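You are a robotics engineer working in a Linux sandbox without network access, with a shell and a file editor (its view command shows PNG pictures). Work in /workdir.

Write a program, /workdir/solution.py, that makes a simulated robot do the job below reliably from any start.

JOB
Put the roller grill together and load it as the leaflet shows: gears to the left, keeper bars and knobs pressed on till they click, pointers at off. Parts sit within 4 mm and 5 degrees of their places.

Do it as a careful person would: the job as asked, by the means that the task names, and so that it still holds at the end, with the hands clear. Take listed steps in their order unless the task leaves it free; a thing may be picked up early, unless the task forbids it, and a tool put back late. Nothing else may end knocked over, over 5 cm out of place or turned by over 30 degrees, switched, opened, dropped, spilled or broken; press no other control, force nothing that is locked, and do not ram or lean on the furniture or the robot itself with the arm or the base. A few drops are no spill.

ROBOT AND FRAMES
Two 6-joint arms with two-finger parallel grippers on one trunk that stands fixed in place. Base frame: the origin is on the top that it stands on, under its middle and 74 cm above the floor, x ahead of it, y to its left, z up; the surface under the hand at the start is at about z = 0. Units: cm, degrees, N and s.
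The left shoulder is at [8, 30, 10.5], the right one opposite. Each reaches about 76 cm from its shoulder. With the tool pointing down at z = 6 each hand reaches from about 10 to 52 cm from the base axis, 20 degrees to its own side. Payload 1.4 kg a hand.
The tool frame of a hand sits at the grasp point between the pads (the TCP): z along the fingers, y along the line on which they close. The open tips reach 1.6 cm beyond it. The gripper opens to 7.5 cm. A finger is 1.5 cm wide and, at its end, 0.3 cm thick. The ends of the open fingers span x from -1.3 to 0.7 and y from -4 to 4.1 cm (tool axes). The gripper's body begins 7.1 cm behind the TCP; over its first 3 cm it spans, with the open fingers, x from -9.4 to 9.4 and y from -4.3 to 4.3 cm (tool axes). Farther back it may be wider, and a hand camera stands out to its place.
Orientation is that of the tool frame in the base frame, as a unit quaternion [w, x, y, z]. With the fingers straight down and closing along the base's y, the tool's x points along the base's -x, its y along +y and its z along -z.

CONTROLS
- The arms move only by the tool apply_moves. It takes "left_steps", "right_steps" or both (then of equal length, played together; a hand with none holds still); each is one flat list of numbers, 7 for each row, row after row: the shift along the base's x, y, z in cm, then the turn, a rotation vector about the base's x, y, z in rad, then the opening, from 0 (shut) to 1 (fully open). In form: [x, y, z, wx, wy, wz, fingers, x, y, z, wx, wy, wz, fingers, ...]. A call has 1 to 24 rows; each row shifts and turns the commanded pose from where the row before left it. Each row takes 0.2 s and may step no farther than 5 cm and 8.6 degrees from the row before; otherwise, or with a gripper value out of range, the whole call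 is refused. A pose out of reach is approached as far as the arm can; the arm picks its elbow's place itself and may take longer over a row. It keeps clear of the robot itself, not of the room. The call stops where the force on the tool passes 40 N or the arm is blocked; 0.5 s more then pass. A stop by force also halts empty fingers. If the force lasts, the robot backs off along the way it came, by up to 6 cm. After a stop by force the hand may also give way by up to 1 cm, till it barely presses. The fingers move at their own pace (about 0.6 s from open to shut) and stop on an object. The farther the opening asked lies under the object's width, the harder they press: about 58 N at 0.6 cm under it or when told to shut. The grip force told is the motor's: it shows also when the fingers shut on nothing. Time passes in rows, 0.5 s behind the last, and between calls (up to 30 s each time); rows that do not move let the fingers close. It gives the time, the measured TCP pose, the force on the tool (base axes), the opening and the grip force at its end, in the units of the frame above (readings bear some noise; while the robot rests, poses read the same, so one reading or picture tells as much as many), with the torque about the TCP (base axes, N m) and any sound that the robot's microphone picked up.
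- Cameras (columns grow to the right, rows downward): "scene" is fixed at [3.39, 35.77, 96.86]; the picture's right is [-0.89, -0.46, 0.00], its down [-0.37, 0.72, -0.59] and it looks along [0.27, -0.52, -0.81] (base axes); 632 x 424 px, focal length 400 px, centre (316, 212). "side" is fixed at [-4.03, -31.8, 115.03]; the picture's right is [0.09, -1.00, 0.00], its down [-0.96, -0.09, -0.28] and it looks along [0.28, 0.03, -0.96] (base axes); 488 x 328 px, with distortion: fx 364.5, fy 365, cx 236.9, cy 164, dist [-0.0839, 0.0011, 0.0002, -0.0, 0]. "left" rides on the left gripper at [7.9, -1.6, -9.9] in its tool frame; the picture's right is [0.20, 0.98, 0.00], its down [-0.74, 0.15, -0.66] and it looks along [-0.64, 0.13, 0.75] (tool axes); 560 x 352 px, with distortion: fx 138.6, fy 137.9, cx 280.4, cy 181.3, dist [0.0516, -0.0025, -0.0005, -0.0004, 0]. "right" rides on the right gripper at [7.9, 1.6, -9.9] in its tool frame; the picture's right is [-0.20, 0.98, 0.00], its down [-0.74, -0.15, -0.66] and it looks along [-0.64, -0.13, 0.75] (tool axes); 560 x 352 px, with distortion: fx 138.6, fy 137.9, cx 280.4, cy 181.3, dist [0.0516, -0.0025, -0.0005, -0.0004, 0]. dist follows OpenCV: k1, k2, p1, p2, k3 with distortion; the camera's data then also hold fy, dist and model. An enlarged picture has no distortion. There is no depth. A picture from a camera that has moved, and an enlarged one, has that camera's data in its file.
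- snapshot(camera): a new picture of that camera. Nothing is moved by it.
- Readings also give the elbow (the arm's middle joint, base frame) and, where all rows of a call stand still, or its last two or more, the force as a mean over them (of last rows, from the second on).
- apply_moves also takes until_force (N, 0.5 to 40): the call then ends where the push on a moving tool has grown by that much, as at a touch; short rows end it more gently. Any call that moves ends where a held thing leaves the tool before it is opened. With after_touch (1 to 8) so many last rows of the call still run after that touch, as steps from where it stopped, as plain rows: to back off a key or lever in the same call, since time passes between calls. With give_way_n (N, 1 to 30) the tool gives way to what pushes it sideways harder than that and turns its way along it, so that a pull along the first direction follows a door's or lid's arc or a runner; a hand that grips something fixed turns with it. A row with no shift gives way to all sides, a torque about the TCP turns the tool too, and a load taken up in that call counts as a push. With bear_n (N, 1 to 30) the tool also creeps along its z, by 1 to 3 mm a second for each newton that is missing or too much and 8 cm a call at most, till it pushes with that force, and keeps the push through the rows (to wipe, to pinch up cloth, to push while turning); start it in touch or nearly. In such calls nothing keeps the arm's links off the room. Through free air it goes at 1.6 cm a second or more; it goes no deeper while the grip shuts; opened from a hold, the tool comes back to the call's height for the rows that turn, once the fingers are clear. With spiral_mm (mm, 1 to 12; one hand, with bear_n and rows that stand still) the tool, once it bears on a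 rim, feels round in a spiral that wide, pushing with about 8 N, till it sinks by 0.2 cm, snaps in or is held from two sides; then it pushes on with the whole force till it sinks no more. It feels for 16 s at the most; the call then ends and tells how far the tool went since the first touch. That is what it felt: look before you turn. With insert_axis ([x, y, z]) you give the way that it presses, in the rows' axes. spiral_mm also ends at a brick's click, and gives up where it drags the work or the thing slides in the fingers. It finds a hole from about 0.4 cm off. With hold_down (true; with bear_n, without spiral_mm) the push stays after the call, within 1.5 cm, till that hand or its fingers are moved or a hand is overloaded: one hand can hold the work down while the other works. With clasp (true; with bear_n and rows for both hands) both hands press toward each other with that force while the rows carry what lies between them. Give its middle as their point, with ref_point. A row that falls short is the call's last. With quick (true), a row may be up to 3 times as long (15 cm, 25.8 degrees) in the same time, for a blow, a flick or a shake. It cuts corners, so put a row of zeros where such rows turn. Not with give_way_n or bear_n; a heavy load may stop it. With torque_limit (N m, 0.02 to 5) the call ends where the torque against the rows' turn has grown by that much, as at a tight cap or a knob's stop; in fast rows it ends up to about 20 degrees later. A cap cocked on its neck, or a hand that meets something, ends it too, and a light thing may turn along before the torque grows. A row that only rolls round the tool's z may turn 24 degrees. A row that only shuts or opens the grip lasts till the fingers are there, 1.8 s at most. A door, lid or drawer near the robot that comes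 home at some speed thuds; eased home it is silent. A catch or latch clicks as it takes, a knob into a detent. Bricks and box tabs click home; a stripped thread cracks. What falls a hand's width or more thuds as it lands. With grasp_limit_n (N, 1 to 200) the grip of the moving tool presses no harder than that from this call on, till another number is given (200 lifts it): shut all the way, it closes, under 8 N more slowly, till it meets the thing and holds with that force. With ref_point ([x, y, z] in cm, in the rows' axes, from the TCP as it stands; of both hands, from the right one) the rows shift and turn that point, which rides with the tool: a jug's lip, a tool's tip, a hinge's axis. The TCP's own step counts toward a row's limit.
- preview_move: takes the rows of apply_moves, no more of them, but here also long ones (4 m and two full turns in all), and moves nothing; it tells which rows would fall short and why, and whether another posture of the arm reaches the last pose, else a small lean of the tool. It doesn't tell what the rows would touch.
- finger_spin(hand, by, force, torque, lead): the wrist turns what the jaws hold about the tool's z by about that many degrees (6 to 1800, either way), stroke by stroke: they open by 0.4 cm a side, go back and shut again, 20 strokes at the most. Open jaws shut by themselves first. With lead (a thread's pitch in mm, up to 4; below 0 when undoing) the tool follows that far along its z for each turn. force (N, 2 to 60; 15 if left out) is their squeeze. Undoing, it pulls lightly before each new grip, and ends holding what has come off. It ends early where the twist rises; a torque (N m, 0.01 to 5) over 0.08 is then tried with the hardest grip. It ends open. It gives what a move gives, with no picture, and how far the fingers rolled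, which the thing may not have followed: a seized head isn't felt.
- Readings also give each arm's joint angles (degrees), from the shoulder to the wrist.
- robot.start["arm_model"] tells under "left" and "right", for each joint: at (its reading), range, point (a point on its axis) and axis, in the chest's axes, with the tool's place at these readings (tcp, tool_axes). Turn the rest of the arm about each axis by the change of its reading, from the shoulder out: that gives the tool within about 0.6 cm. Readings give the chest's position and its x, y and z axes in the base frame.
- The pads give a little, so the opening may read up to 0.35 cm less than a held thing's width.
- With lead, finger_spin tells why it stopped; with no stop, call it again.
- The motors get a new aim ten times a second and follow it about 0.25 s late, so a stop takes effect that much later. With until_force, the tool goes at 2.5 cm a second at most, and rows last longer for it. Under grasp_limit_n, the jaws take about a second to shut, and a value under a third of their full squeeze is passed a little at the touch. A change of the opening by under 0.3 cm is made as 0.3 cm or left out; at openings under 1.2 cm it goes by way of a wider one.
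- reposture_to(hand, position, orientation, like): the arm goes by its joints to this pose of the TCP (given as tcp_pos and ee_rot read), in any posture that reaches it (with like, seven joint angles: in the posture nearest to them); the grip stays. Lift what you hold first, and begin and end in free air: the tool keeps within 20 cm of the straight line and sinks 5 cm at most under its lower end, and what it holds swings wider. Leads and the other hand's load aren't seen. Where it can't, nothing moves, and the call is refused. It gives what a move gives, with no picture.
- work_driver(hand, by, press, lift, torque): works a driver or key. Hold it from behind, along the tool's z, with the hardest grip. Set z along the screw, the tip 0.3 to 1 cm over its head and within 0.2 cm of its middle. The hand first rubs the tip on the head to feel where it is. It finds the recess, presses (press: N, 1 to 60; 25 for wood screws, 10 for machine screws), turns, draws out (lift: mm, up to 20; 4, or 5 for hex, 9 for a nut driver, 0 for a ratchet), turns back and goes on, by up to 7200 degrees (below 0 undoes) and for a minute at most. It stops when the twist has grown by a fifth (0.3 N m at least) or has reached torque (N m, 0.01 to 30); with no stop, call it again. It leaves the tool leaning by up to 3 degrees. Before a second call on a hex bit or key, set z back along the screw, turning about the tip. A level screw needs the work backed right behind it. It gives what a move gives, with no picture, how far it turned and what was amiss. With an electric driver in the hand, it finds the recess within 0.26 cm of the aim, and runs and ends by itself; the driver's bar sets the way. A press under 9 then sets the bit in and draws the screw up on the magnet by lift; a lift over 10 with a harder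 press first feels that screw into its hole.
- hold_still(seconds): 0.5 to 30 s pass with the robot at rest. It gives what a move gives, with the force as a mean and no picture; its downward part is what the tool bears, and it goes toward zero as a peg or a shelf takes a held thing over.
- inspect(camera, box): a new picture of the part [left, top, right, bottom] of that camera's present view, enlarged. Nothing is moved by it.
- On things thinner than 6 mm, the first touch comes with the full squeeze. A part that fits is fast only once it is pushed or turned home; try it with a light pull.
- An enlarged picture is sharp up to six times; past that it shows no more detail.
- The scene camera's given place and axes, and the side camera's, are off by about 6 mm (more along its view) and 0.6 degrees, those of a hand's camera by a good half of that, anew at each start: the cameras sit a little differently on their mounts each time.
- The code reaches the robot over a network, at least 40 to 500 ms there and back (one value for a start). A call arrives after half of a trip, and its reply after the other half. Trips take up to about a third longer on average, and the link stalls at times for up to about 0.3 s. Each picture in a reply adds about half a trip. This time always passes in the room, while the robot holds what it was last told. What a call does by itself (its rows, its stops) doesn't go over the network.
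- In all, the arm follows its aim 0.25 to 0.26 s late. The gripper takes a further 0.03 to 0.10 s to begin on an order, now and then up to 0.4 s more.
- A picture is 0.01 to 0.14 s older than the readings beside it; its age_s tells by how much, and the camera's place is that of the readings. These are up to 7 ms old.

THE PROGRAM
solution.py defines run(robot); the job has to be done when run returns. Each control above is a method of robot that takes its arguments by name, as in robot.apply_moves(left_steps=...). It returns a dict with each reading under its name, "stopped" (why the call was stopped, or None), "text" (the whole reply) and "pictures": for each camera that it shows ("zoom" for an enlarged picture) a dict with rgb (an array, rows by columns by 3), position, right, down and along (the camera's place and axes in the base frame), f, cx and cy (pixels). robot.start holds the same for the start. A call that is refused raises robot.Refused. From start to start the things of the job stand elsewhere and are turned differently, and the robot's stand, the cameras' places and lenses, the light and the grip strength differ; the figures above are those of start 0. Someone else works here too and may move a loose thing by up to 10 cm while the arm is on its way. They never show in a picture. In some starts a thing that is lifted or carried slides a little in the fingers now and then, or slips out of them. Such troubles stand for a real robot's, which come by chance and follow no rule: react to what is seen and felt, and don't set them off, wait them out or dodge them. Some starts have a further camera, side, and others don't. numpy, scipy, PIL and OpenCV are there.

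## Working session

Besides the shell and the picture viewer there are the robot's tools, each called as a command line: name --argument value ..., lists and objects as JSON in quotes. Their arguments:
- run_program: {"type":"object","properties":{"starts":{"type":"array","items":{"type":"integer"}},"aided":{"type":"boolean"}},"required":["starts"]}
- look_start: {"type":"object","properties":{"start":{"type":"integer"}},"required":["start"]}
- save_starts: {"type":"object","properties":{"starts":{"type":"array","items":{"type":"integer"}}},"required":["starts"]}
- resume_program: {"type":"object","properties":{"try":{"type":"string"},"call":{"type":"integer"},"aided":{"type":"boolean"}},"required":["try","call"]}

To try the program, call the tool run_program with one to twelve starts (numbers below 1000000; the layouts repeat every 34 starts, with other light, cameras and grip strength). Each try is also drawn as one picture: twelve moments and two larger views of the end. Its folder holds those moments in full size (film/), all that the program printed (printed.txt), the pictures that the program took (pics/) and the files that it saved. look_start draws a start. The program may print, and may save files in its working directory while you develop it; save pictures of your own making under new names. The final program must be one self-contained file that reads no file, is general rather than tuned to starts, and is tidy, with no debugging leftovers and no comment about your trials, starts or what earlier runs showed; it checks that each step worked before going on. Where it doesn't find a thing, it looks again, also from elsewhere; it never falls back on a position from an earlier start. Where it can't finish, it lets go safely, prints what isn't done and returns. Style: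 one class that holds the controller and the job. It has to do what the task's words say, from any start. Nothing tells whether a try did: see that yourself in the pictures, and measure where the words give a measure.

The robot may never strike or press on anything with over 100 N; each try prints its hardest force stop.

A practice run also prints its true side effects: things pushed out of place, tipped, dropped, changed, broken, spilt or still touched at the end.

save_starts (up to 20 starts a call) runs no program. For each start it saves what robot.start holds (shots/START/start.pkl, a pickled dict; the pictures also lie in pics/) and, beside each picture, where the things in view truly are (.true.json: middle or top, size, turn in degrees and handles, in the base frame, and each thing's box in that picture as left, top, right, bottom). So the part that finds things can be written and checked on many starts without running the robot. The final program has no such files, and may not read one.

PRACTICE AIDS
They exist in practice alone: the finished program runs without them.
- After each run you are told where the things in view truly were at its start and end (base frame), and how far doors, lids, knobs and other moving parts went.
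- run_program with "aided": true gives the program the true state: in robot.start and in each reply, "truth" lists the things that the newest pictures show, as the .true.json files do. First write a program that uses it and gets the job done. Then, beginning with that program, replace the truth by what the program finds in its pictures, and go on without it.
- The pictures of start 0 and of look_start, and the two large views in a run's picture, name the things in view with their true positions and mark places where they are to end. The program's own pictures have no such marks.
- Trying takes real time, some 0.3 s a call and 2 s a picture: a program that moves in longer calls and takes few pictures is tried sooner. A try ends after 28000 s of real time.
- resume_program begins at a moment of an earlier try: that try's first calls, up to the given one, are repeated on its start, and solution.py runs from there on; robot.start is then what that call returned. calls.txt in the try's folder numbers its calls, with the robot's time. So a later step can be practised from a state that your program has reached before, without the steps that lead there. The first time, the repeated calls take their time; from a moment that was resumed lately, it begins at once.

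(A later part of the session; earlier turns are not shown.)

```bash
cd /workdir; sed -n 860,1300p solution.py
```

```text
        way = twist(inverse(arm.hand) @ tool)
        path, spare = angles_for(arm, arm.hand @ untwist(eased(length(way * (1, 1, 1, 15, 15, 15)) / pace)[:, None] * way))
        require(spare.min() > -3 * DEGREE, f"the {arm.name} arm is at the end of its reach")
        self.drive(arm, path)

    def lift(self, arm, rise):
        """Raises the hand in a straight line as far as it reaches, and for the rest by the shoulder alone."""
        rises = rise * eased(rise / 0.9)
        path, spare = angles_for(arm, backed_off(arm.hand, rises[:, None], bool(arm.load)))
        count = np.cumprod(spare > 0).sum()
        start, risen = (path[count - 1], rises[count - 1]) if count else (arm.angles, 0)
        self.drive(arm, [*path[:count], *(leaned_back(arm, start, height - risen) for height in rises[count:])])

    def steer(self, arm, grip, goal, tolerance, tries):
        """Brings a frame that rides with the hand to a pose whose z is the way in.

        Small misses are made up by shoulder and wrist alone, which place the hand more finely than the other joints.
        """
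        def misses(angles):
            return twist(inverse(goal) @ tool_at(arm, angles) @ grip) * (1, 1, 0.6, 3, 3, 10)

        fine = np.eye(6)[[1, 3, 4, 5]]
        for _ in range(tries):
            miss = misses(arm.angles)
            if length(miss) < tolerance:
                break
            slopes = (misses(arm.angles + 1e-4 * fine) - miss) / 1e-4
            angles = arm.angles - np.linalg.lstsq(slopes.T, miss, rcond=None)[0] @ fine
            if length(misses(angles)) < 0.7 * tolerance and np.abs(angles - arm.angles).max() < 3 * DEGREE and room(arm, angles) > 0:
                self.drive(arm, np.linspace(arm.angles, angles, 3)[1:])
            else:
                self.slide(arm, goal @ inverse(grip), 0.7)

    def bear(self, arm, point, force):
        """Pushes straight down through a point with about this force, by the give of the joints; false if it is stopped."""
        rise = carry(tool_at(arm, arm.angles + 1e-4 * np.eye(6)) @ inverse(arm.hand), point)[:, 2] - point[2]
        gives = -force * rise / 1e-4 / 100 / STIFFNESS
        return self.send(arm, np.linspace(arm.aim, arm.readings + gives + FRICTION * np.tanh(gives / FRICTION), 6)[1:])

    def set_fingers(self, arm, opening, force=200):
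        arm.opening = min(opening, FULL_WIDTH)
        self.send(arm, [arm.aim], grasp_limit_n=force)

    def clearance(self, arm, angles, opening, load=None, ignored=None, floor=0.0, planned=False):
        """For stacked joint angles: where the beads of hand, load and arm are, and how far from any obstacle.

        The first joint's axis is an obstacle for the wrist, as the arm is hard to steer there.
        For a move that is only planned, the other arm counts as parked.
        """
        balls = hand_beads(arm, opening)
        if load:
            balls = np.vstack([balls, np.c_[carry(load.grip, load.kind.balls[:, :3]), load.kind.balls[:, 3]]])
        moves, as_read = links(arm, angles), links(arm, angles - arm.offsets)
        points, radii = carry(moves[5] @ arm.tool, balls[:, :3]), balls[:, 3]
        own = np.min([distance(carry(inverse(as_read[link]) @ as_read[5] @ arm.tool, balls[:, :3]), blocks)
                      for link, blocks in arm_blocks(arm)[:2]], axis=0)
        limbs, radius = link_beads(arm, moves)
        points = np.concatenate([points, limbs], axis=-2)
        gaps = points[..., 2] - floor
        gaps[..., :len(radii)] = np.minimum(gaps[..., :len(radii)], own)
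        gaps[..., -2] = np.minimum(gaps[..., -2], length(limbs[..., -2, :2] - arm.points[0, :2]) - 0.5)
        other = self.other(arm)
        obstacles = [(np.eye(4), ROOM + self.unseen)]
        obstacles += [(links(other, other.parked if planned else other.angles)[link], np.add(blocks, 1.5 * np.eye(7)[6]))
                      for link, blocks in arm_blocks(other)]
        obstacles += [(thing.pose, thing.kind.blocks) for thing in self.things if thing is not load and thing is not ignored]
        for place, blocks in obstacles:
            local = carry(inverse(place), points.reshape(-1, 3)).reshape(points.shape)
            near = distance(local, [around(blocks)]) < 8
            gaps[near] = np.minimum(gaps[near], distance(local[near], blocks))
        return points, gaps - np.r_[radii, np.full(limbs.shape[-2], radius)]

    def routes(self, arm, goal, margin):
        """Curves of joint angles to the goal that keep off all obstacles, the more direct ones first."""
        shares = np.r_[0, eased(22)]
        weights = np.c_[(1 - shares) ** 3, 3 * shares * (1 - shares) ** 2, 3 * shares ** 2 * (1 - shares), shares ** 3]
        for scatter in (0, 0.1, 0.2, 0.3, 0.3, 0.45, 0.45, 0.6, 0.6, 0.9, 0.9, 1.2, 1.2):
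            knots = np.tile(np.linspace(arm.angles, goal, 4), (20 if scatter else 1, 1, 1))
            knots[:, 1:3] += scatter * self.random.normal((0, -0.7, -0.2, 0.3, 0, 0), (0.4, 0.6, 0.6, 0.7, 0.4, 0.6), (len(knots), 2, 6))
            knots[:, 1:3] = np.clip(knots[:, 1:3], *(arm.limits + arm.offsets + [[4 * DEGREE], [-4 * DEGREE]]))
            curves = weights @ knots
            points, gaps = self.clearance(arm, curves, arm.opening, arm.load)
            leaving, nearing = (gaps[:, [end]] - 0.3 + 0.25 * length(points - points[:, [end]]) for end in (0, -1))
            clear = (gaps > np.minimum(margin, np.minimum(leaving, nearing))).all((1, 2))
            if clear.any():
                yield curves[np.where(clear, length(np.diff(points, axis=1)).sum((1, 2)), np.inf).argmin()]

    def allowed(self, arm, curve):
        """Whether the robot would follow a curve of joint angles to its end."""
        rows = rows_through(arm, np.clip(curve[2::2] - arm.offsets, *arm.limits))
        try:
            return "fall short" not in self.robot.preview_move(**{f"{arm.name}_steps": rows.ravel().tolist()})["text"]
        except self.robot.Refused:
            return False

    def travel(self, arm, goals):
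        """Takes the arm to the first of these postures to which there is a free way; a hand that is hemmed in is freed first."""
        for count in range(3):
            if count:
                self.back_out(arm)
            curves = (curve for margin in (3, 1.2) for goal in goals for curve in itertools.islice(self.routes(arm, goal, margin), 3))
            curve = next((curve for curve in curves if self.allowed(arm, curve)), None)
            if curve is not None or not len(goals) or arm.hand[2, 3] > 18:
                break
        require(curve is not None, f"there is no free way for the {arm.name} arm")
        tools = tool_at(arm, curve)
        steps = twist(inverse(tools[:-1]) @ tools[1:])
        rows = np.r_[0, np.cumsum(np.maximum(length(steps[:, :3]) / 4, length(steps[:, 3:]) / 0.125) + 1e-6)]
        legs = int(rows[-1] / 14) + 1
        for leg in range(legs):
            marks = (leg + eased(rows[-1] / legs)) * rows[-1] / legs
            self.drive(arm, np.transpose([np.interp(marks, rows, angles) for angles in curve.T]))
        for _ in range(2):
            if self.miss(arm, curve[-1]) > 0.8:
                self.drive(arm, curve[-1:])
        arm.arrival = arm.angles

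    def back_out(self, arm):
        """Raises a hand, or else takes it back to where its last journey ended."""
        load = arm.load
        if not self.attempt(self.lift, arm, 5):
            require(arm.load is load and self.miss(arm, arm.arrival) < 15, self.trouble)
            self.drive(arm, np.linspace(arm.angles, arm.arrival, 10)[1:])

    def park(self, arm):
        """Folds an arm up, turned away from the other one. With a load it waits over the table, where it took that up."""
        postures = [arm.load.waiting, arm.parked] if arm.load else [arm.parked]
        if all(self.miss(arm, posture) > 4 for posture in postures):
            self.travel(arm, postures)

    def hover(self, arm, tool):
        """Takes the hand to a pose a little above this one."""
        self.park(self.other(arm))
        angles, spare = angles_for(arm, pose(np.outer((4, 0, 1), Z)) @ tool)
        goals = np.array([angles[0], leaned_back(arm, angles[1], 4), angles[2]])[spare > (3 * DEGREE, 0, 0)]
        self.travel(arm, goals[self.clearance(arm, goals, arm.opening, arm.load)[1].min(1) > 0])

    # ------------------------------------------------------------ looking

    def look_from_above(self, arm, points, reach):
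        """Takes the hand camera to a steep view of these points past the fingers, unlike its earlier ones."""
        self.park(self.other(arm))
        count = 6000
        slants = self.random.normal(0, 0.45, (count, 3)) * (1, 1, 0)
        ranges = reach * self.random.uniform(0.8, 1.3, count)
        asides = self.random.normal(0, (0.22, 0.18, 0), (count, 3))
        sights = pose(points.mean(0), slants) @ spins(Z, self.random.uniform(-np.pi, np.pi, count)) @ pose(ranges[:, None] * Z, np.pi * X)
        tools = sights @ pose(vectors=asides + 0.2 * Y) @ pose(-arm.mount[:3, 3])
        angles, spare = angles_for(arm, tools)
        local = carry(inverse(tools @ arm.mount), points)
        beyond = np.abs(local[..., :2] / np.maximum(local[..., 2:], 1) + (0, 0.55)) - (1.55, 0.58)
        costs = 4 * length(slants) ** 2 + 3 * np.abs(np.log(ranges / reach)) + length(asides * (2, 3, 0)) ** 2
        costs += 30 * np.clip(beyond.max(-1), 0, 0.4).mean(-1) + 0.3 * length(angles - arm.angles)
        costs += sum(3 * np.exp(-length((angles - past) * (2, 2, 2, 1.5, 1.5, 1)) ** 2) for past in arm.views[-8:])
        goals = angles[[index for index in np.argsort(costs) if spare[index] > 4 * DEGREE][:200]]
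        self.travel(arm, goals[self.clearance(arm, goals, arm.opening, arm.load)[1].min(1) > 4][:3])
        arm.views.append(arm.angles)

    def look_near(self, points, reach):
        """Takes the camera of the nearer free arm to a view of these points, and gives that arm."""
        for arm in sorted(self.arms, key=lambda arm: length(arm.points[0] - points.mean(0))):
            if not arm.load and self.attempt(self.look_from_above, arm, points, reach):
                return arm
        raise self.trouble

    def picture(self, arm, points):
        """A view from the hand camera that is enlarged to show these points."""
        eye, lens = arm.hand @ arm.mount, self.robot.start["pictures"][arm.name]
        local = carry(inverse(eye), points)
        flat = np.clip(local[:, :2] / np.maximum(local[:, 2:], 0.1), -2, 2)
        pixels = (lens["cx"], lens["cy"]) + lens["f"] * flat * (1 + lens["dist"][0] * length(flat)[:, None] ** 2)
        size = np.array(lens["rgb"].shape[1::-1])
        low, high = np.clip([pixels.min(0) - 6, pixels.max(0) + 6], 0, size)
        half = np.maximum((high - low) / 2, size / 10)
        middle = np.clip((low + high) / 2, half, size - half)
        reply = self.robot.inspect(camera=arm.name, box=np.r_[middle - half, middle + half].round().astype(int).tolist())
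        view = make_view(reply["pictures"]["zoom"], eye)
        view.screens = [(make_shape(gripper_solids(arm.width), 20), arm.hand, 0.25)]
        return view

    def best_fit(self, view, shape, guess, doubt, screens, tries, enough=0.75, least=0.0, lowest=-np.inf):
        """The best of several fits, which begin at the guess and at likely poses around it, as long as the score gives hope."""
        fits = []
        for count in range(1, tries + 1):
            start = guess @ untwist(self.random.multivariate_normal(np.zeros(6), doubt)) if fits else guess
            fits.append(fit(view, shape, guess, doubt, screens, start))
            fits[-1].score -= 0.1 * (fits[-1].pose[2, 3] < lowest)
            if not max(least, 0.6 * count / tries) <= best_of(fits).score <= enough:
                break
        return best_of(fits)

    def screens(self, *ignored):
        """All known things but these, as what may hide something else."""
        return [(thing.kind.shape, thing.pose, 0.15) for thing in self.things if not any(thing is other for other in ignored)]

    def grill_shape(self):
        return joined(GRILL.shape, [(thing.kind.shape, thing.seat) for thing in self.seated(*PARTS[1:])])

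    def move_grill(self, place):
        self.grill.pose = place
        for thing in self.seated(*PARTS):
            thing.pose = place @ thing.seat

    # ------------------------------------------------------------ calibrating the arms on the grill

    def calibrate(self):
        """Learns how each arm differs from its model, from views of its fingers and of the grill.

        For each arm the state holds the joints' offsets, the camera's offset on its mount and the foot's shift;
        then come the grill's x, y and heading. The last view checks that both arms agree on where the grill is.
        """
        self.state, self.state_doubt, self.things = np.zeros(33), np.diag(np.r_[ARM_ERRORS, ARM_ERRORS, 0, 0, 0]) ** 2, []
        for arm, wanted in zip(self.arms * 2, (5, 6, 1)):
            good = 0
            for count in range(2 * wanted + 2):
                margin, reach = (0, 35) if self.things else (10, 40)
                if good < wanted and self.attempt(self.look_from_above, arm, self.grill_bounds(margin), reach):
                    if count < 2 < wanted:
                        self.learn_from_fingers(arm)
                    good += self.learn_from_grill(arm, self.picture(arm, self.grill_bounds(6 if good else 28)), wanted > 1)
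            require(2 * good >= wanted, f"the {arm.name} camera can't make out the grill")

    def grill_bounds(self, margin):
        return bounds(GRILL, self.grill.pose, margin)

    def own_state(self, arm, states):
        return states[..., 15:30] if arm is self.arms[1] else states[..., :15]

    def learn_from_fingers(self, arm):
        view = self.picture(arm, carry(arm.hand, FINGERS.shape.corners))
        view.screens = [(make_shape([(box((-9, 0.8), (-8, 8), (-9, -4.6)), DARK)], 20), arm.hand, 0)]
        self.learn(view, FINGERS.shape, [], lambda states: inverse(arm.given_mount @ untwist(self.own_state(arm, states)[..., 6:12])),
                   (self.state, self.state_doubt), spread(0.02, 0.001), 0.5)

    def learn_from_grill(self, arm, view, anywhere=True):
        """Fits the grill where it was, or else anywhere that its red box shows; false if neither works."""
        def grill_poses(states):
            return pose(states[..., 30:] * (1, 1, 0), states[..., 30:] * (0, 0, 1))

        def predict(states):
            own = self.own_state(arm, states)
            hands = pose(own[..., 12:] - arm.shift) @ tool_at(arm, arm.readings + own[..., :6])
            return inverse(hands @ arm.given_mount @ untwist(own[..., 6:12])) @ grill_poses(states)

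        beliefs = [(self.state, self.state_doubt)] if self.things else []
        beliefs += [(np.r_[self.state[:30], place[:2, 3], heading(place)], block_diag(self.state_doubt[:30, :30], np.diag([2, 2, 0.08]) ** 2))
                    for place in spot_grill(view) if anywhere]
        for belief in beliefs:
            screens = [(pan.kind.shape, view.eye @ predict(belief[0]) @ pan.seat, 0.15) for pan in self.seated(PAN)]
            if self.learn(view, self.grill_shape(), screens, predict, belief, spread_from(inverse(predict(belief[0])), ARM_DOUBT), 0.68):
                self.things = self.things or [self.grill]
                self.move_grill(grill_poses(self.state))
                return True
        return False

    def learn(self, view, shape, screens, predict, belief, noise, enough):
        """A Kalman update from a fit of a shape, whose pose before the camera follows from the state by predict."""
        def slopes(state):
            return twist(inverse(predict(state)) @ predict(state + 1e-5 * np.eye(len(state)))).T / 1e-5

        prior, doubt = belief
        expected = slopes(prior) @ doubt @ slopes(prior).T + noise
        found = self.best_fit(view, shape, view.eye @ predict(prior), 3 * expected, screens, 40, enough + 0.05)
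        seen, state = inverse(view.eye) @ found.pose, prior
        surprise = twist(inverse(predict(prior)) @ seen)
        if found.score < enough or found.share < 0.4 or surprise @ np.linalg.solve(expected + found.doubt, surprise) > 60:
            return False
        for _ in range(3):
            slope = slopes(state)
            gain = doubt @ slope.T @ np.linalg.inv(slope @ doubt @ slope.T + found.doubt + noise)
            state = prior + gain @ (twist(inverse(predict(state)) @ seen) + slope @ (state - prior))
        self.state, self.state_doubt = state, doubt - gain @ slope @ doubt
        for arm in self.arms:
            own = self.own_state(arm, state)
            arm.offsets, arm.mount, arm.shift = own[:6], arm.given_mount @ untwist(own[6:12]), own[12:]
        self.note({**self.reply, "text": ""})
        return True

    # ------------------------------------------------------------ finding things

    def find_grill(self):
        """Looks where the grill stands now."""
        self.state_doubt[30:, 30:] += np.diag([0.3, 0.3, 0.015]) ** 2
        for count in range(6):
            arm = self.look_near(self.grill_bounds(4), 32 + 2 * count)
            view = self.picture(arm, self.grill_bounds(8 + 4 * count))
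            if self.learn_from_grill(arm, view):
                self.grill_known = True
                return
        raise Setback("the grill can't be made out")

    def find_leaflet(self):
        """Finds the leaflet that stands behind the grill, so that the arms can keep off it; the table lies evenly about the two."""
        foot, lean = pose((52, self.grill.pose[1, 3] + 4, 0), -np.pi / 2 * Z), spins(X, -30 * DEGREE)
        doubt = spread_from(inverse(lean), np.diag([6, 4, 0.2, 0.006, 0.006, 0.05]) ** 2)
        for _ in range(8):
            arm = self.look_near(carry(foot @ lean, LEAFLET.shape.corners * (1.2, 1, 1)), 38)
            view = self.picture(arm, carry(foot @ lean, LEAFLET.shape.corners * (1.7, 1, 1.25)))
            found = self.best_fit(view, LEAFLET.shape, foot @ lean, doubt, self.screens(), 80, 0.84)
            if found.score > 0.76 and found.share > 0.5:
                self.things.append(make_thing(LEAFLET, found.pose))
                self.table = block((-6, 74), (found.pose[1, 3] + self.grill.pose[1, 3]) / 2 + np.array([-50, 50]), (-50, 50))
                self.unseen = [block((0, 75), (-200, 200), (0, 4))]
                return
        raise Setback("the leaflet can't be made out, so the arms can't keep off it")

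    def missing(self, kind):
        return len(self.vacant(kind)) - len(self.loose(kind))

    def quarters(self, scatter):
        """Spots from which to survey the table on both sides of the grill."""
        spots = [(22, -38, 0), (52, -38, 0), (52, 32, 0), (22, 32, 0)] + self.grill.pose[1, 3] * Y
        return spots + self.random.uniform(-scatter, scatter, (4, 3)) * (1, 1, 0)

    def least_seen(self):
        """The open spot of the table around which the surveys have shown least."""
        gaps = [distance(carry(inverse(thing.pose), CELLS + Z), thing.kind.blocks) for thing in self.loose(GRILL, LEAFLET)]
        free = np.min([*gaps, distance(CELLS, ROOM + FEET), 7 - distance(CELLS, [self.table])], axis=0) > 1
        near = length(CELLS[free, None] - CELLS) < 13
        best = (near @ (free * 0.3 ** self.shown)).argmax()
        self.shown += 0.5 * near[best]
        return CELLS[free][best]

    def search(self, spots, kinds, more):
        """Seeks these kinds around these spots; then, as long as a part is missing, it surveys up to so many more."""
        self.shown /= 2
        for spot in spots:
            self.attempt(self.survey, spot, 38, kinds)
        for _ in range(more):
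            if any(map(self.missing, PARTS)):
                self.attempt(self.survey, self.least_seen(), 30, [])

    def view_around(self, spot, reach):
        """A view of the surroundings of a spot, in which the grill, the leaflet and the arms may hide things."""
        region = spot + box(*[np.linspace(-reach / 2, reach / 2, 3)] * 2, [0])
        view = self.picture(self.look_near(region, reach), spot + 1.15 * (region - spot))
        view.screens += self.screens(*self.loose(*PARTS, *STANDS))
        view.screens += [(block_shape(item), links(arm, arm.angles)[link], -1.3) for arm in self.arms for link, (item,) in arm_blocks(arm)[:3]]
        return view

    def survey(self, spot, reach, kinds):
        """Looks around a spot on the table: checks the loose things that are known, and seeks missing ones and those of these kinds."""
        view, finds = self.view_around(spot, reach), []
        around_cells = [in_sight(view, CELLS + aside, view.screens[:1]) for aside in box((-7, 7), (-7, 7), [1])]
        self.shown += np.all([*around_cells, in_sight(view, CELLS + Z, view.screens), length(CELLS - spot) < 25], axis=0)
        for thing in self.loose(*PARTS):
            found = self.fit_again(view, thing, thing.pose[None], 0.5, 0.25)
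            if found.share > 0.75 and found.score < 0.6 and length(thing.pose[:3, 3] - spot) < 25:
                self.lose(thing)
            finds.append((thing.kind, found))
        for kind in PARTS:
            if self.missing(kind) or any(kind is other for other in kinds):
                guesses = propose(view, kind, spot + (kind.height + kind.raised / 2) * Z, 26)[:6 + 4 * self.missing(kind)]
                guesses = [seen_at(view, guess, height) for guess in guesses for height in {kind.height, kind.height + kind.raised}]
                finds += [(kind, self.fit_lying(view, kind, guess, 0.35, 0.25)) for guess in guesses]
        self.sort_in(PARTS, finds, 0.62)
        for stand, (kind, racks) in zip(STANDS, RACKS):
            self.survey_stand(view, stand, kind, racks)

    def survey_stand(self, view, stand, kind, racks):
        """Seeks a stand under the known things of its kind, and then more of these things in its racks."""
        screens = [(thing.kind.shape, thing.pose, 0.2) for thing in self.loose(*PARTS)]
        guesses = [flattened(thing.pose) @ pose(rack) for thing in self.loose(kind) for rack in racks]
        guesses = [pose((stand.height - guess[2, 3]) * Z) @ guess for guess in guesses]
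        self.sort_in([stand], [(stand, self.fit_lying(view, stand, guess, 0.4, 0.25, screens)) for guess in guesses], 0.4)
        for thing in self.loose(stand):
            guesses = thing.pose @ pose(racks + (kind.height + kind.raised - stand.height) * Z)[:, None] @ kind.turns
            self.sort_in([kind], [(kind, self.fit_lying(view, kind, guess, 0.3, 0.15)) for guess in guesses.reshape(-1, 4, 4)], 0.5)

    def seek_astray(self, kind, spot):
        """Seeks a thing near a spot in views from three sides, as it may lie askew on something else or in the grill."""
        views, hints = [self.view_around(spot + self.random.uniform((-4, -4, 2), 4), 36) for _ in range(3)], []
        known = self.loose(*PARTS) + self.seated(kind)
        for (number, view), level in itertools.product(enumerate(views), (kind.height + 0.5, kind.height + 2.5, 6, 9, 11.2)):
            for guess in propose(view, kind, spot + level * Z, 18)[:4]:
                found = self.fit_lying(view, kind, guess, 0.6, 1.2, lean=0.25)
                if found.share > 0.5 and not any(overlap(make_thing(kind, found.pose), other) for other in known):
                    hints.append((found, views[number:] + views[:number]))
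        hints.sort(key=lambda hint: -hint[0].score)
        self.sort_in([kind], [(kind, self.cross_check(*hint, kind.sure - 0.69)) for hint in hints[:30]], 0.5)

    def cross_check(self, found, views, bonus):
        """Follows a fit from the first view through the others, which settles its depth, and then scores it in all of them."""
        checks = []
        for before, view in itertools.pairwise(views * 2):
            slack = 4 if len(checks) < len(views) - 1 else 1
            doubt = spread(0.1, 0.015 * slack, 0.1, 0.02) + spread_from(inverse(found.pose) @ before.eye, spread(0.2, 0.006, 0.3 * slack))
            checks.append(self.best_fit(view, found.shape, found.pose, doubt, (), 2 * slack - 1, 0.78, 0.4))
            found = checks[-1] if checks[-1].share > 0.3 else found
        scores, shares = np.transpose([(check.score, check.share + 1e-6) for check in checks[-len(views):]])
        return Record(pose=found.pose, score=np.average(scores, weights=shares) + bonus, share=shares.mean())

    def fit_lying(self, view, kind, guess, shift, rise, screens=(), lean=0.0):
        """Fits a thing that lies about as guessed, but not sunk into the table. That it has fallen over has to show clearly."""
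        guess = pose(max(kind.height - 0.3 - guess[2, 3], 0) * Z) @ guess
        doubt = spread(shift, lean or kind.lean, rise, shift / length(kind.shape.corners).max())
        doubt += spread_from(inverse(guess) @ view.eye, VIEW_DOUBT)
        effort, fits = (8, 0.8, 0.4) if lean else (5, kind.sure, 0.45), []
        for shape in (kind.shape, *kind.fallen):
            if not fits or 0.5 < fits[0].score < kind.sure:
                fits.append(self.best_fit(view, shape, guess, doubt, screens, *effort, kind.height - 1.1))
                fits[-1].score -= 0.05 * (shape is not kind.shape)
        return best_of(fits)

    def fit_again(self, view, thing, guesses, shift, rise, screens=()):
        """The best fit of a known thing from these guesses. If that is poor it may lie askew, above all where it can lean on something."""
        kind = thing.kind
        fits = [self.fit_lying(view, kind, guess, shift, rise, screens) for guess in guesses]
        found = best_of(fits) if best_of(fits).score > fits[0].score + kind.doubtful else fits[0]
        if found.score > kind.sure or found.share < 0.3:
            return found
        askew = self.fit_lying(view, kind, found.pose, shift, 2 * rise, screens, 0.1)
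        found = best_of([found, self.fit_lying(view, kind, flattened(askew.pose), shift / 2, rise, screens)])
        propped = any(gap_between(thing, other) < 2.5 for other in self.things if other is not thing)
        return askew if askew.score > found.score + (0.04 if propped else 0.12) else found

    def lose(self, thing):
        """Gives up a thing that doesn't show where it was seen, but keeps its place in mind as one to survey again."""
        self.forget(thing)
        self.ghosts.append(thing)
        self.shown[length(CELLS - thing.pose[:3, 3]) < 10] = -1

    def sort_in(self, kinds, finds, least):
        """Of the known loose things and the finds that show by at least this share, keeps the best seen that go together.

        A find counts for less where a closer look has not shown such a thing.
        """
        things = [make_thing(kind, levelled(kind, found.pose), found.score - 0.1 * (1 - found.share)) for kind, found in finds
                  if found.share > least and found.pose[0, 3] > -1 and distance(found.pose[:3, 3], [self.table]) < 14]
        for thing, ghost in itertools.product(things, self.ghosts):
            thing.score -= 0.04 * (thing.kind is ghost.kind and overlap(thing, ghost))
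        things = self.loose(*kinds) + [thing for thing in things if thing.score > thing.kind.sure]
        for thing in things:
            self.forget(thing)
        for thing in sorted(things, key=lambda thing: thing.kind.sure - thing.score):
            if self.missing(thing.kind) and not any(overlap(thing, other) for other in self.loose(*kinds) + self.seated(thing.kind)):
                self.things.append(thing)

    # ------------------------------------------------------------ looking closely

    def sight_loose(self, arm, thing, first):
```

```bash
cd /workdir; sed -n 1300,1760p solution.py
```

```text
    def sight_loose(self, arm, thing, first):
        """Measures a thing that lies under the hand; at the first look also which way round it lies, and its neighbours."""
        kind = thing.kind
        view = self.picture(arm, bounds(kind, thing.pose, 4 if first else 2))
        neighbours = [other for other in self.loose(*PARTS) if other is not thing
                      and distance(carry(inverse(other.pose), arm.hand[:3, 3] * (1, 1, 0)), other.kind.blocks) < 8]
        for item in [*neighbours, thing] if first else [thing]:
            guesses = item.pose @ (item.kind.turns if first and item is thing else np.eye(4)[None])
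            shift, rise = (0.5, 0.4 + item.kind.raised / 2) if first else (0.15, 0.1)
            found = self.fit_again(view, item, guesses, shift, rise, self.screens(item))
            seen = found.score > 0.62 and found.share > 0.3
            if seen:
                item.pose = levelled(item.kind, found.pose)
        if not seen:
            self.lose(thing)
        require(seen, f"the {kind.name} isn't where it was seen")

    def sight_load(self, arm, view, scales=(0.3, 1, 3)):
        """Measures how the held thing lies in the fingers. It can slide and swivel there, but a big change has to show clearly."""
        thing, best = arm.load, None
        shape = thing.kind.shape if thing.kind.toned else toneless(thing.kind.shape)
        guess = untwist(twist(thing.grip @ inverse(thing.ideal)) * (1, 0, 1, 0, 1, 0)) @ thing.ideal
        twirl = spread(0, 0, 0, 0.1 * (thing.kind is KNOB and shows_pointer(thing.pose, view.eye)))
        for scale in scales:
            doubt = spread_from(inverse(guess), GRIP_DOUBT * np.square((scale, 1, scale, 1, scale, 1))) + twirl
            found = self.best_fit(view, shape, arm.hand @ guess, doubt, self.screens(thing), 8 if scale >= 1 else 2)
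            best = best or found
            margin = 0.04 + 0.06 * min(length((found.pose - best.pose)[:3, 3]), 1.3)
            if found.score > max(best.score + margin, 0.55) and found.share > 0.2:
                best = found
            if best.score > (0.6 if scale >= 1 else 0.8):
                break
        require(best.score > 0.48 or best.share < 0.3, f"the {thing.kind.name} doesn't lie in the fingers as it should")
        if best.score > 0.52 and best.share > 0.2:
            thing.pose, thing.grip = best.pose, inverse(arm.hand) @ best.pose

    def sight_grill(self, view, first):
        """Measures where the grill stands for this posture of the arm; after the first look, little can have changed."""
        guess, doubt = self.grill.pose, spread(0.15, 0.004)
        if first:
            guess = pose(guess[:3, 3] * (1, 1, 0), heading(guess) * Z)
            doubt = spread(0.4, 0, 0, 0.02) + spread_from(inverse(guess) @ view.eye, VIEW_DOUBT)
        found = self.best_fit(view, self.grill_shape(), guess, doubt, self.screens(self.grill, *self.seated(*PARTS[1:])), 8)
        require(found.score > (0.52 if self.grill_known else 0.64), "the grill isn't where it was seen")
        self.grill_known = True
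        if found.score > (0.52 if first else 0.6):
            self.move_grill(found.pose)

    def sight_seat(self, arm, seat, first=False):
        """Measures the held thing and the grill in one picture, and gives the thing's offset from its seat."""
        thing, region = arm.load, carry(self.grill.pose, seat[:3, 3] + box((-9, 9), (-9, 9), [0]))
        view = self.picture(arm, np.vstack([bounds(thing.kind, thing.pose, 0), region, *[self.grill_bounds(0)] * first]))
        self.sight_load(arm, self.picture(arm, bounds(KNOB, thing.pose, 0.5)) if thing.kind is KNOB else view)
        self.sight_grill(view, first)
        return offset(thing.kind, thing.pose, self.grill.pose @ seat)

    def sight_placed(self, arm, thing, seat):
        """Measures a thing that was let go at its seat."""
        kind, corners = thing.kind, thing.kind.shape.corners
        view = self.picture(arm, carry(self.grill.pose @ seat, corners + 7 * np.sign(corners)))
        self.sight_grill(view, True)
        goal = self.grill.pose @ seat
        if kind is KNOB:
            view = self.picture(arm, bounds(kind, goal, 1))
        found = self.best_fit(view, kind.shape, goal, spread(0.25, 0.02, 0.2, 0.3 / length(corners).max()), self.screens(thing), 8)
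        require(found.score > 0.58 and found.share > 0.25, f"the {kind.name} doesn't show in its place")
        thing.pose = found.pose
    # ------------------------------------------------------------ choosing arm and grasp

    def reach_costs(self, arm, tools, rise, upright):
        """What it costs to bring the hand down to these poses from so high above, and the joint angles on the way."""
        angles, spare = angles_for(arm, np.stack([backed_off(tools, share * rise, upright) for share in (0, 0.5, 1)], axis=-3))
        spare = spare.min(-1) / DEGREE
        costs = 3 * np.exp(-np.maximum(spare, 0) / 5) + 10 * np.maximum(2 - spare, 0)
        costs += (np.arccos(np.clip(-tools[..., 2, 2], -1, 1)) / 0.8) ** 2 + (tools[..., 2, 1] / 0.35) ** 2
        return np.where(spare > 0, costs, np.inf), angles

    def stations(self, arm, thing, place, grasps, rise, gap):
        """For each grasp, the cost and the tool pose of the best way to get at the thing in this place."""
        kind, floor = thing.kind, min(place[2, 3] - thing.kind.height, 0.65)
        tools = place @ alike(kind)[:, None] @ grasps
        tips = carry(tools, box((-0.8, 0.7), np.array([-0.5, 0.5]) * (kind.width + gap + 0.5), [1.45]))
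        lack = np.clip(floor - tips[..., 2].min(-1), 0, 0.35)
        tools = backed_off(tools, lack[..., None])
        costs, angles = self.reach_costs(arm, tools, rise, upright=place is not thing.pose)
        costs += 6 * lack + sum(3 * np.exp(-length((tools - past)[..., :3, :] * (2, 2, 2, 0.25)).sum(-1) ** 2) for past in self.tried)
        possible = np.isfinite(costs)
        gaps = self.clearance(arm, angles[possible], kind.width + gap, ignored=thing, floor=floor, planned=True)[1]
        fingers, body = gaps[..., :FINGER_BEADS].min((1, 2)), gaps[..., FINGER_BEADS:].min((1, 2))
        costs[possible] += 3 * np.maximum(1 - fingers / 0.35, 0) ** 2 + 120 * np.maximum(-0.08 - fingers, 0)
        costs[possible] += 9 * np.maximum(1 - body / 1.5, 0) ** 2 + 60 * np.maximum(-body, 0)
        best = costs.argmin(0), np.arange(len(grasps))
        return costs[best], tools[best]

    def seat_stations(self, arm, thing, seat, grasps):
        kind = thing.kind
        return self.stations(arm, thing, self.grill.pose @ pose(kind.drop * Z) @ seat, grasps, kind.stops[0][2] + 0.7, kind.play)

    def in_grill(self, thing):
        return distance(carry(inverse(self.grill.pose), thing.pose[:3, 3]), [around(GRILL.blocks)]) < 1

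    def plan(self, things, seat):
        """The cheapest way to get one of these things to the seat, if need be by laying it down on the way."""
        require(things, "it can't be found")
        kind, plans = things[0].kind, []
        ends = np.array([self.seat_stations(arm, things[0], seat, kind.grasps)[0] + kind.barred for arm in self.arms])
        for thing in things:
            rise = max(LIFT, self.in_grill(thing) * (WALL_TOP + 2 - thing.pose[2, 3]))
            starts, tools = map(np.array, zip(*[self.stations(arm, thing, thing.pose, kind.grasps, rise, kind.gap) for arm in self.arms]))
            plans.append(Record(thing=thing, rise=rise, starts=starts + kind.costs, tools=tools, totals=starts + kind.costs + ends, spot=None))
        best = min(plans, key=lambda plan: plan.totals.min())
        easiest = min(plans, key=lambda plan: plan.starts.min())
        if best.totals.min() > min(easiest.starts.min() + (ends + kind.costs).min() + RELAY_COST, HOPELESS):
            best = min([best, *self.relays(easiest, ends + kind.costs)], key=lambda plan: plan.totals.min())
        require(best.totals.min() < HOPELESS, f"no hand can get the {kind.name} to its place")
        number, index = np.unravel_index(best.totals.argmin(), best.totals.shape)
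        best.arm, best.grasp = self.arms[number], inverse(best.thing.pose) @ best.tools[number, index]
        best.by_wall = kind is PAN and kind.barred[index] > 0
        return best

    def relays(self, plan, ends):
        """Plans that lay the thing on a free spot of the table, from where another grasp can take it on."""
        thing, kind = plan.thing, plan.thing.kind
        for spot, cost in self.free_spots(thing, [(plan.starts, kind.grasps), (ends, kind.grasps)]):
            there = np.array([self.stations(arm, thing, spot, kind.grasps, LIFT, kind.gap)[0] for arm in self.arms])
            totals = plan.starts + there + (there + ends).min() + cost + RELAY_COST - 2
            yield Record(**{**vars(plan), "totals": totals, "spot": spot})

    def free_spots(self, thing, needs):
        """Some free places for a thing on the table, each with a cost for its tightness.

        They suit all the needs, each of which gives the costs of some grasps for both arms, and these grasps.
        """
        kind, shifts = thing.kind, range(-6, 7, 2)
        middles = np.vstack([box(range(8, 52, 3), range(-54, 55, 4), [0]) + self.table[1] * Y,
                             box(shifts, shifts, [0]) + thing.pose[:3, 3] * (1, 1, 0)])
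        spots = (pose(middles + kind.height * Z)[:, None] @ spins(Z, heading(thing.pose) + np.radians(range(0, 360, 20)))).reshape(-1, 4, 4)
        points = carry(spots, kind.balls[:, :3])
        gaps = np.minimum(distance(points, ROOM + FEET), -3 - distance(points, [self.table]))
        for other in self.things + [ghost for ghost in self.ghosts if self.missing(ghost.kind)]:
            if other is not thing:
                gaps = np.minimum(gaps, distance(carry(inverse(other.pose), points), [around(other.kind.blocks)]))
        gaps = (gaps - kind.balls[:, 3]).min(1)
        spots, tightness = spots[gaps > 1], 6 / gaps[gaps > 1]
        totals = tightness
        for costs, grasps in needs:
            options = [self.reach_costs(arm, spots @ grasps[index], LIFT, True)[0] + own[index]
                       for arm, own in zip(self.arms, costs) for index in np.argsort(own)[:16]]
            totals = totals + np.min(options, axis=0)
        order = np.argsort(totals)[:np.sum(totals < HOPELESS)]
        chosen = order[[rank for rank in np.unique(np.geomspace(1, 600, 26).astype(int)) - 1 if rank < len(order)]]
        return list(zip(spots[chosen], tightness[chosen]))

    # ------------------------------------------------------------ taking and placing

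    def approach(self, kind, seat):
        """Chooses a thing for the seat and a way to bring it there, and looks at it from close above."""
        things = [thing for thing in self.loose(kind) if self.in_grill(thing)] or self.loose(kind)
        tolerance = 0.5
        for _ in range(9):
            plan = self.plan(things, seat)
            arm, before = plan.arm, plan.thing.pose
            arm.opening, tool, self.focus = kind.width + 2.5, before @ plan.grasp, before[:3, 3] * (1, 1, 0)
            descent = angles_for(arm, backed_off(tool, np.linspace(plan.rise, 0, 7)[:, None]))[0]
            if not (self.attempt(self.hover, arm, backed_off(tool, plan.rise)) and self.allowed(arm, descent)):
                self.tried += [tool] * 4
                continue
            things = [plan.thing]
            self.sight_loose(arm, plan.thing, True)
            if length(offset(kind, plan.thing.pose, before) * (1, 1, 1, 0, 5, 5)) < tolerance:
                return plan
            tolerance += 0.2
        raise Setback(f"no hand gets at the {kind.name}")

    def grasp(self, plan):
        arm, thing, kind, planned = plan.arm, plan.thing, plan.thing.kind, plan.thing.pose
        self.tried.append(thing.pose @ plan.grasp)
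        arm.opening = kind.width + kind.gap
        self.steer(arm, np.eye(4), backed_off(thing.pose @ plan.grasp, LIFT), 0.4, 2)
        self.sight_loose(arm, thing, False)
        if length((thing.pose - planned)[:2, 3]) > 0.65:
            self.lose(thing)
            raise Setback(f"the {kind.name} has been moved")
        for rise, tolerance, tries in ((LIFT / 2, 0.2, 4), (0.6, 0.3, 1), (0, 0.15, 5)):
            self.steer(arm, np.eye(4), backed_off(thing.pose @ plan.grasp, rise), tolerance, tries)
        self.set_fingers(arm, 0, kind.squeeze)
        require(plan.by_wall or abs(arm.width - kind.width) < 0.5, f"the fingers missed the {kind.name}")
        thing.grip, thing.ideal, thing.width = inverse(arm.hand) @ thing.pose, inverse(plan.grasp), arm.width
        arm.load, thing.origin, thing.waiting = thing, thing.pose, arm.parked if self.in_grill(thing) else arm.arrival

    def fetch(self, kind, seat):
        """Takes a thing for the seat into a hand that can bring it there, and gives that arm. A knob on its shaft stays on it."""
        for _ in range(4):
            plan = self.approach(kind, seat)
            self.grasp(plan)
            self.latched &= kind is KNOB and self.in_grill(plan.thing)
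            if self.latched:
                return plan.arm
            self.lift(plan.arm, plan.rise)
            if kind is KEEPER and plan.arm.width < kind.width - 0.19:
                self.tip_over(plan.arm)
                continue
            self.sight_load(plan.arm, self.picture(plan.arm, bounds(kind, plan.thing.pose, 1.5)), (1, 3))
            if plan.spot is None:
                return plan.arm
            self.lay_down(plan.arm, plan.spot)
        raise Setback(f"the {kind.name} can't be passed on to its place")

    def let_go(self, arm, gap, rise):
        thing, arm.load = arm.load, None
        self.set_fingers(arm, thing.kind.width + gap)
        self.lift(arm, rise)

    def lay_down(self, arm, spot):
        thing, kind = arm.load, arm.load.kind
        tool = self.stations(arm, thing, spot, inverse(thing.grip)[None], LIFT, kind.gap)[1][0]
        place = tool @ thing.grip
        self.hover(arm, pose(LIFT * Z) @ tool)
        self.attempt(self.sight_load, arm, self.picture(arm, bounds(kind, thing.pose, 1.5)))
        self.steer(arm, thing.grip, pose(1.2 * Z) @ place, 0.3, 2)
        self.attempt(self.slide, arm, pose((kind.drop / 2 - 0.1) * Z) @ place @ inverse(thing.grip), 0.4)
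        require(arm.load, self.trouble)
        self.let_go(arm, kind.gap, LIFT + 1)
        thing.pose = levelled(kind, thing.pose)

    def lay_aside(self, arm):
        """Lays the held thing on a free spot of the table, or else back where it was."""
        thing, grasps = arm.load, inverse(arm.load.grip)[None]
        spots = self.free_spots(thing, [([[0 if other is arm else np.inf] for other in self.arms], grasps)]) + [(thing.origin, HOPELESS / 2)]
        costs = [self.stations(arm, thing, spot, grasps, LIFT, thing.kind.gap)[0][0] + cost for spot, cost in spots]
        for index in np.argsort(costs)[:5]:
            if arm.load and costs[index] < HOPELESS:
                self.attempt(self.lay_down, arm, spots[index][0])
        require(not arm.load, f"there is no room to lay the {thing.kind.name} down")

    def set_down(self, arm):
        """Lowers the held thing where it is, till it rests on something, and lets go of it."""
        while arm.load.pose[2, 3] > arm.load.kind.height + 0.5:
            height = arm.hand[2, 3]
            self.slide(arm, pose(-Z) @ arm.hand, 0.5)
            if arm.hand[2, 3] > height - 0.4:
                break
        self.let_go(arm, arm.load.kind.gap, LIFT + 1)

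    def tip_over(self, arm):
        """Stands a keeper bar that lay on its side on its edge, so far rolled that it falls onto its face."""
        thing, grip = arm.load, arm.load.ideal
        thing.kind, thing.grip, thing.ideal = KEEPER_ON_EDGE, *[grip @ spins(Y, TIPPING)] * 2
        try:
            self.lay_aside(arm)
        finally:
            thing.kind, thing.grip, thing.ideal = KEEPER, grip, grip

    def height_over(self, thing, seat):
        return thing.pose[2, 3] - (self.grill.pose @ seat)[2, 3]

    def guide(self, arm, seat, stop, tolerance, tries):
        """Brings the held thing to an offset from its seat, in short steps; it must not hang up on the way."""
        thing, kind = arm.load, arm.load.kind
        here, stop = offset(kind, thing.pose, self.grill.pose @ seat)[:3], np.add(stop, kind.drop * Z)
        clear = kind.stops[0][2] + kind.drop
        if here[2] < clear + 1.5:
            for point in np.linspace(here, stop, int(length(stop - here) / 0.8) + 2)[1:-1]:
                self.steer(arm, thing.grip, self.grill.pose @ pose(point) @ seat, 0.13, 2)
                require(point[2] > clear or self.height_over(thing, seat) < point[2] + 0.6, f"the {kind.name} hangs up")
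        self.steer(arm, thing.grip, self.grill.pose @ pose(stop) @ seat, tolerance, tries)

    def line_up(self, arm, seat, stop):
        """Steers and looks by turns till the held thing stands at an offset from its seat."""
        kind = arm.load.kind
        lever = max(length(kind.shape.corners).max(), 2.5)
        for count, tolerance in enumerate((0.11, 0.12, 0.14, 0.17, 0.2, 0.25, 0.3, 0.35)):
            self.guide(arm, seat, stop, 0.09, 4)
            before = self.grill.pose
            error = self.sight_seat(arm, seat) - np.r_[np.add(stop, kind.drop * Z), 0, 0, 0]
            if count:
                self.move_grill(before @ untwist(0.6 * twist(inverse(before) @ self.grill.pose)))
            if length(error * (1, 1, 0.3, 0, 0, 0.7 * lever)) < tolerance:
                return
        raise Setback(f"the {kind.name} can't be lined up")

    def press(self, arm, seat):
        """Pushes the held thing down, harder and harder, till it clicks, and opens the fingers; again if the catch lets go."""
        thing, kind = arm.load, arm.load.kind
        for _ in range(4):
            for force in (8, 13, 18, 23, 27):
                perched = force > 13 and self.height_over(thing, seat) > 0.15
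                if self.latched or perched or not self.bear(arm, thing.pose[:3, 3], force):
                    break
            self.bear(arm, thing.pose[:3, 3], 0)
            require(self.latched, f"the {kind.name} didn't click")
            if kind is KNOB:
                self.attempt(self.trim, arm, seat)
            self.set_fingers(arm, kind.width + kind.play)
            if self.latched:
                return
            self.set_fingers(arm, 0)
        raise Setback(f"the {kind.name} doesn't stay clicked")

    def trim(self, arm, seat):
        """Turns a knob that is on its shaft till it points the right way."""
        for _ in range(4):
            error = self.sight_seat(arm, seat)[5]
            if abs(error) < 1.5 * DEGREE:
                break
            self.steer(arm, arm.load.grip, arm.load.pose @ spins(Z, -error), 0.12, 2)

    def present(self, arm, seat):
        """Carries the held thing to the grill, lines it up with its seat, and gives the pose to aim for."""
        thing, kind = arm.load, arm.load.kind
        costs, tools = self.seat_stations(arm, thing, seat, inverse(thing.grip)[None])
        require(costs[0] < HOPELESS, f"the hand can't get the {kind.name} to its place")
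        renaming = inverse(tools[0] @ thing.grip) @ self.grill.pose @ pose(kind.drop * Z) @ seat
        thing.grip, thing.ideal = thing.grip @ renaming, thing.ideal @ renaming
        seat = pose((kind.lead[0] * tools[0][:3, 0] @ self.grill.pose[:3, 0], kind.lead[1], 0)) @ seat
        self.hover(arm, pose((kind.stops[0][2] + 0.7) * Z) @ tools[0])
        self.sight_seat(arm, seat, True)
        self.guide(arm, seat, np.add(kind.stops[0], 0.9 * Z), 0.25, 4)
        self.sight_seat(arm, seat)
        for stop in kind.stops:
            self.line_up(arm, seat, stop)
        self.latched = False
        return seat

    def centre(self, arm, seat):
        """Checks that the held thing is down in its seat, and makes up for a drift to the side."""
        kind = arm.load.kind
        for count in range(3):
            error = self.sight_seat(arm, seat)[:3] - kind.drop * Z
            if length(error[:2]) < 0.7 * kind.slack or count == 2:
                break
            self.guide(arm, seat, (0, 0, max(error[2], 0)), 0.12, 2)
        require(length(error[:2]) < kind.slack + 0.15 and error[2] < 1, f"the {kind.name} doesn't go into its place")

    def mount(self, arm, seat):
        """Puts the held thing into its seat."""
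        kind, lags = arm.load.kind, arm.lags
        if not self.latched:
            seat = self.present(arm, seat)
            lags = arm.lags
            self.attempt(self.guide, arm, seat, (0, 0, 0), 0.15, 2)
            require(arm.load, self.trouble)
        (self.press if kind.clicks else self.centre)(arm, seat)
        arm.lags = lags

    def confirm(self, arm, thing, seat):
        """Looks, if need be from several sides, whether a thing sits in its seat; till then it counts as loose."""
        kind, errors = thing.kind, []
        thing.seat, thing.pose = None, self.grill.pose @ seat
        require(self.latched or not kind.clicks, f"the catch of the {kind.name} has let go")
        for count in range(4):
            if count == 2:
                self.attempt(self.find_grill)
            if count or kind is KNOB:
                self.attempt(self.look_from_above, arm, bounds(kind, self.grill.pose @ seat, 2), 22)
            if self.attempt(self.sight_placed, arm, thing, seat):
                errors.append(offset(kind, thing.pose, self.grill.pose @ seat))
                error, slack = np.median(errors, axis=0), kind.slack * (1 if errors[1:] else 0.75)
                if length(error[:3] * (1, 1, 0.5 if kind.clicks else 1)) < slack and np.abs(error[3:]).max() < 2.8 * DEGREE:
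                    thing.seat = seat
                    return self.move_grill(self.grill.pose)
        thing.pose = levelled(kind, thing.pose)
        raise Setback(f"the {kind.name} doesn't sit in its place")

    def withdraw(self, arm):
        """After a setback: gets a hand that is low down clear of what it was working on."""
        arm.lags = LAGS
        if not arm.load and arm.opening == 0:
            self.set_fingers(arm, arm.width + 1)
        over_grill = distance(carry(inverse(self.grill.pose), arm.hand[:3, 3]), [around(GRILL.blocks)]) < 4
        rise = (WALL_TOP + 7 if over_grill else 8) - arm.hand[2, 3]
        if rise > 1:
            self.lift(arm, rise)
        if arm.load:
            arm.load.grip, self.latched = arm.load.ideal, False

    # ------------------------------------------------------------ the job

    def bring(self, kind, seat):
        """One try at getting a thing of this kind into the seat."""
        arm = self.fetch(kind, seat)
        thing, self.grill_known = arm.load, False
        for count in range(3):
            require(arm.load, self.trouble)
            if self.attempt(self.mount, arm, seat):
                self.attempt(self.let_go, arm, kind.play, max(5, WALL_TOP + 3 - arm.hand[2, 3]))
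                return self.confirm(arm, thing, seat)
            self.withdraw(arm)
            seen, self.grill_known = self.grill_known, False
            if count or not seen:
                self.find_grill()
        raise self.trouble

    def recover(self, kind, failures):
        """Frees the hands and looks again at the grill and at the loose things, the more widely the more has failed."""
        for arm in self.arms:
            self.attempt(self.withdraw, arm)
            if arm.load:
                self.lay_aside(arm)
        self.find_grill()
        for thing in self.loose(kind) * (failures >= 2):
            thing.score = kind.sure
        self.search([self.focus], [kind], 0)
        if self.missing(kind):
            self.attempt(self.seek_astray, kind, self.focus)
        self.search(self.quarters(8) if failures >= 2 else [], [kind], 6)
        if self.missing(kind) or failures >= 2:
            self.seek_astray(kind, self.drop_zone)

    def install(self, kind, seat):
        """Gets a thing of this kind into the seat, and tells how many tries failed before that."""
        self.tried, self.latched = [], False
        for failures in range(9):
            if self.attempt(self.bring, kind, seat):
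                return failures
            trouble = self.trouble
            self.attempt(self.recover, kind, failures)
            require(not any(arm.load for arm in self.arms), self.trouble)
        raise trouble

    def review(self, kind):
        """Checks again that the things of a kind are still in their seats."""
        arm = self.look_near(self.grill_bounds(0), 25)
        for thing in self.seated(kind):
            self.attempt(self.confirm, arm, thing, thing.seat)

    def fill_seats(self, kind):
        """Does one step of the leaflet. After any trouble, it reviews the things that no catch holds in place."""
        self.drop_zone = self.grill.pose[:3, 3] * (1, 1, 0)
        for _ in range(3):
            failures = sum(self.install(kind, seat) for seat in self.vacant(kind))
            if failures and not kind.clicks:
                self.attempt(self.review, kind)
        require(not self.vacant(kind), self.trouble)

    def assemble(self):
        for arm in self.arms:
            self.settle(arm)
        for arm in self.arms:
            self.park(arm)
        require(any(self.attempt(self.calibrate) for _ in range(3)), self.trouble)
        self.find_leaflet()
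        self.search(self.quarters(0), PARTS, 10)
        self.unseen = []
        for kind in PARTS:
            self.fill_seats(kind)

    def work(self):
        if not self.attempt(self.assemble):
            left = [f"{len(self.vacant(kind))} x {kind.name}" for kind in PARTS if self.vacant(kind)]
            print(f"Stopped: {self.trouble}. Not in place: {', '.join(left)}.")
        for arm in self.arms:
            if arm.load and not self.attempt(self.lay_aside, arm) and arm.load:
                self.attempt(self.set_down, arm)
            self.attempt(self.park, arm)


def run(robot):
    GrillBuilder(robot).work()
```

```bash
cd /workdir; ls runs/057_start472/pics | head -12; ls runs/057_start472/pics | wc -l; f=$(ls runs/057_start472/pics/*.json | sed -n 10p); echo $f; cat $f; echo; ls runs/057_start472/film; cat montage.py; cat mkfinal.sh; cat lg.sh; grep -n "choosing arm and grasp" -B3 src/*.py | head
```

```text
000_left.json
000_left.png
000_right.json
000_right.png
000_scene.json
000_scene.png
000_side.json
000_side.png
012_zoom.json
012_zoom.png
013_zoom.json
013_zoom.png
408
runs/057_start472/pics/025_zoom.json
{"position": [31.39, -1.43, 33.95], "right": [-0.9896, 0.0911, -0.1117], "down": [0.0946, 0.9952, -0.0259], "along": [0.1087, -0.0361, -0.9934], "f": 221.1, "cx": 276.7, "cy": 270.8, "age_s": 0.032}
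00_0s.png
01_56s.png
02_99s.png
03_173s.png
04_251s.png
05_389s.png
06_539s.png
07_784s.png
08_920s.png
09_1135s.png
10_1328s.png
11_1563s.png
import sys, cv2, numpy as np
def montage(files, out, cols=3, scale=1.0, labels=None):
    ims=[cv2.imread(f) if isinstance(f,str) else f for f in files]
    ims=[cv2.resize(i,None,fx=scale,fy=scale,interpolation=cv2.INTER_AREA if scale<1 else cv2.INTER_CUBIC) for i in ims]
    h=max(i.shape[0] for i in ims); w=max(i.shape[1] for i in ims)
    rows=(len(ims)+cols-1)//cols
    M=np.zeros((rows*h,cols*w,3),np.uint8)
    for k,i in enumerate(ims):
        M[(k//cols)*h:(k//cols)*h+i.shape[0],(k%cols)*w:(k%cols)*w+i.shape[1]]=i
        lab=labels[k] if labels else (files[k][-40:] if isinstance(files[k],str) else str(k))
        cv2.putText(M,str(lab),((k%cols)*w+3,(k//cols)*h+14),0,0.45,(0,255,255),1)
    cv2.imwrite(out,M)
if __name__=='__main__':
    montage(sys.argv[4:],sys.argv[1],int(sys.argv[2]),float(sys.argv[3]))
#!/bin/bash
cd /workdir
{ cat src/[a-y]_*.py; printf '\n\ndef run(robot):\n    GrillBuilder(robot).work()\n'; } > solution.py
python -m py_compile solution.py
#!/bin/bash
# lg.sh RUN : overview of events
grep -h "SETBACK\|STOP\|TEXT\|GRILL\|CHECK\|PLAN\|END\|Error" /workdir/runs/$1/log.txt | cut -c1-${2:-150}
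src/g_plan.py:1:    # ------------------------------------------------------------ choosing arm and grasp
```

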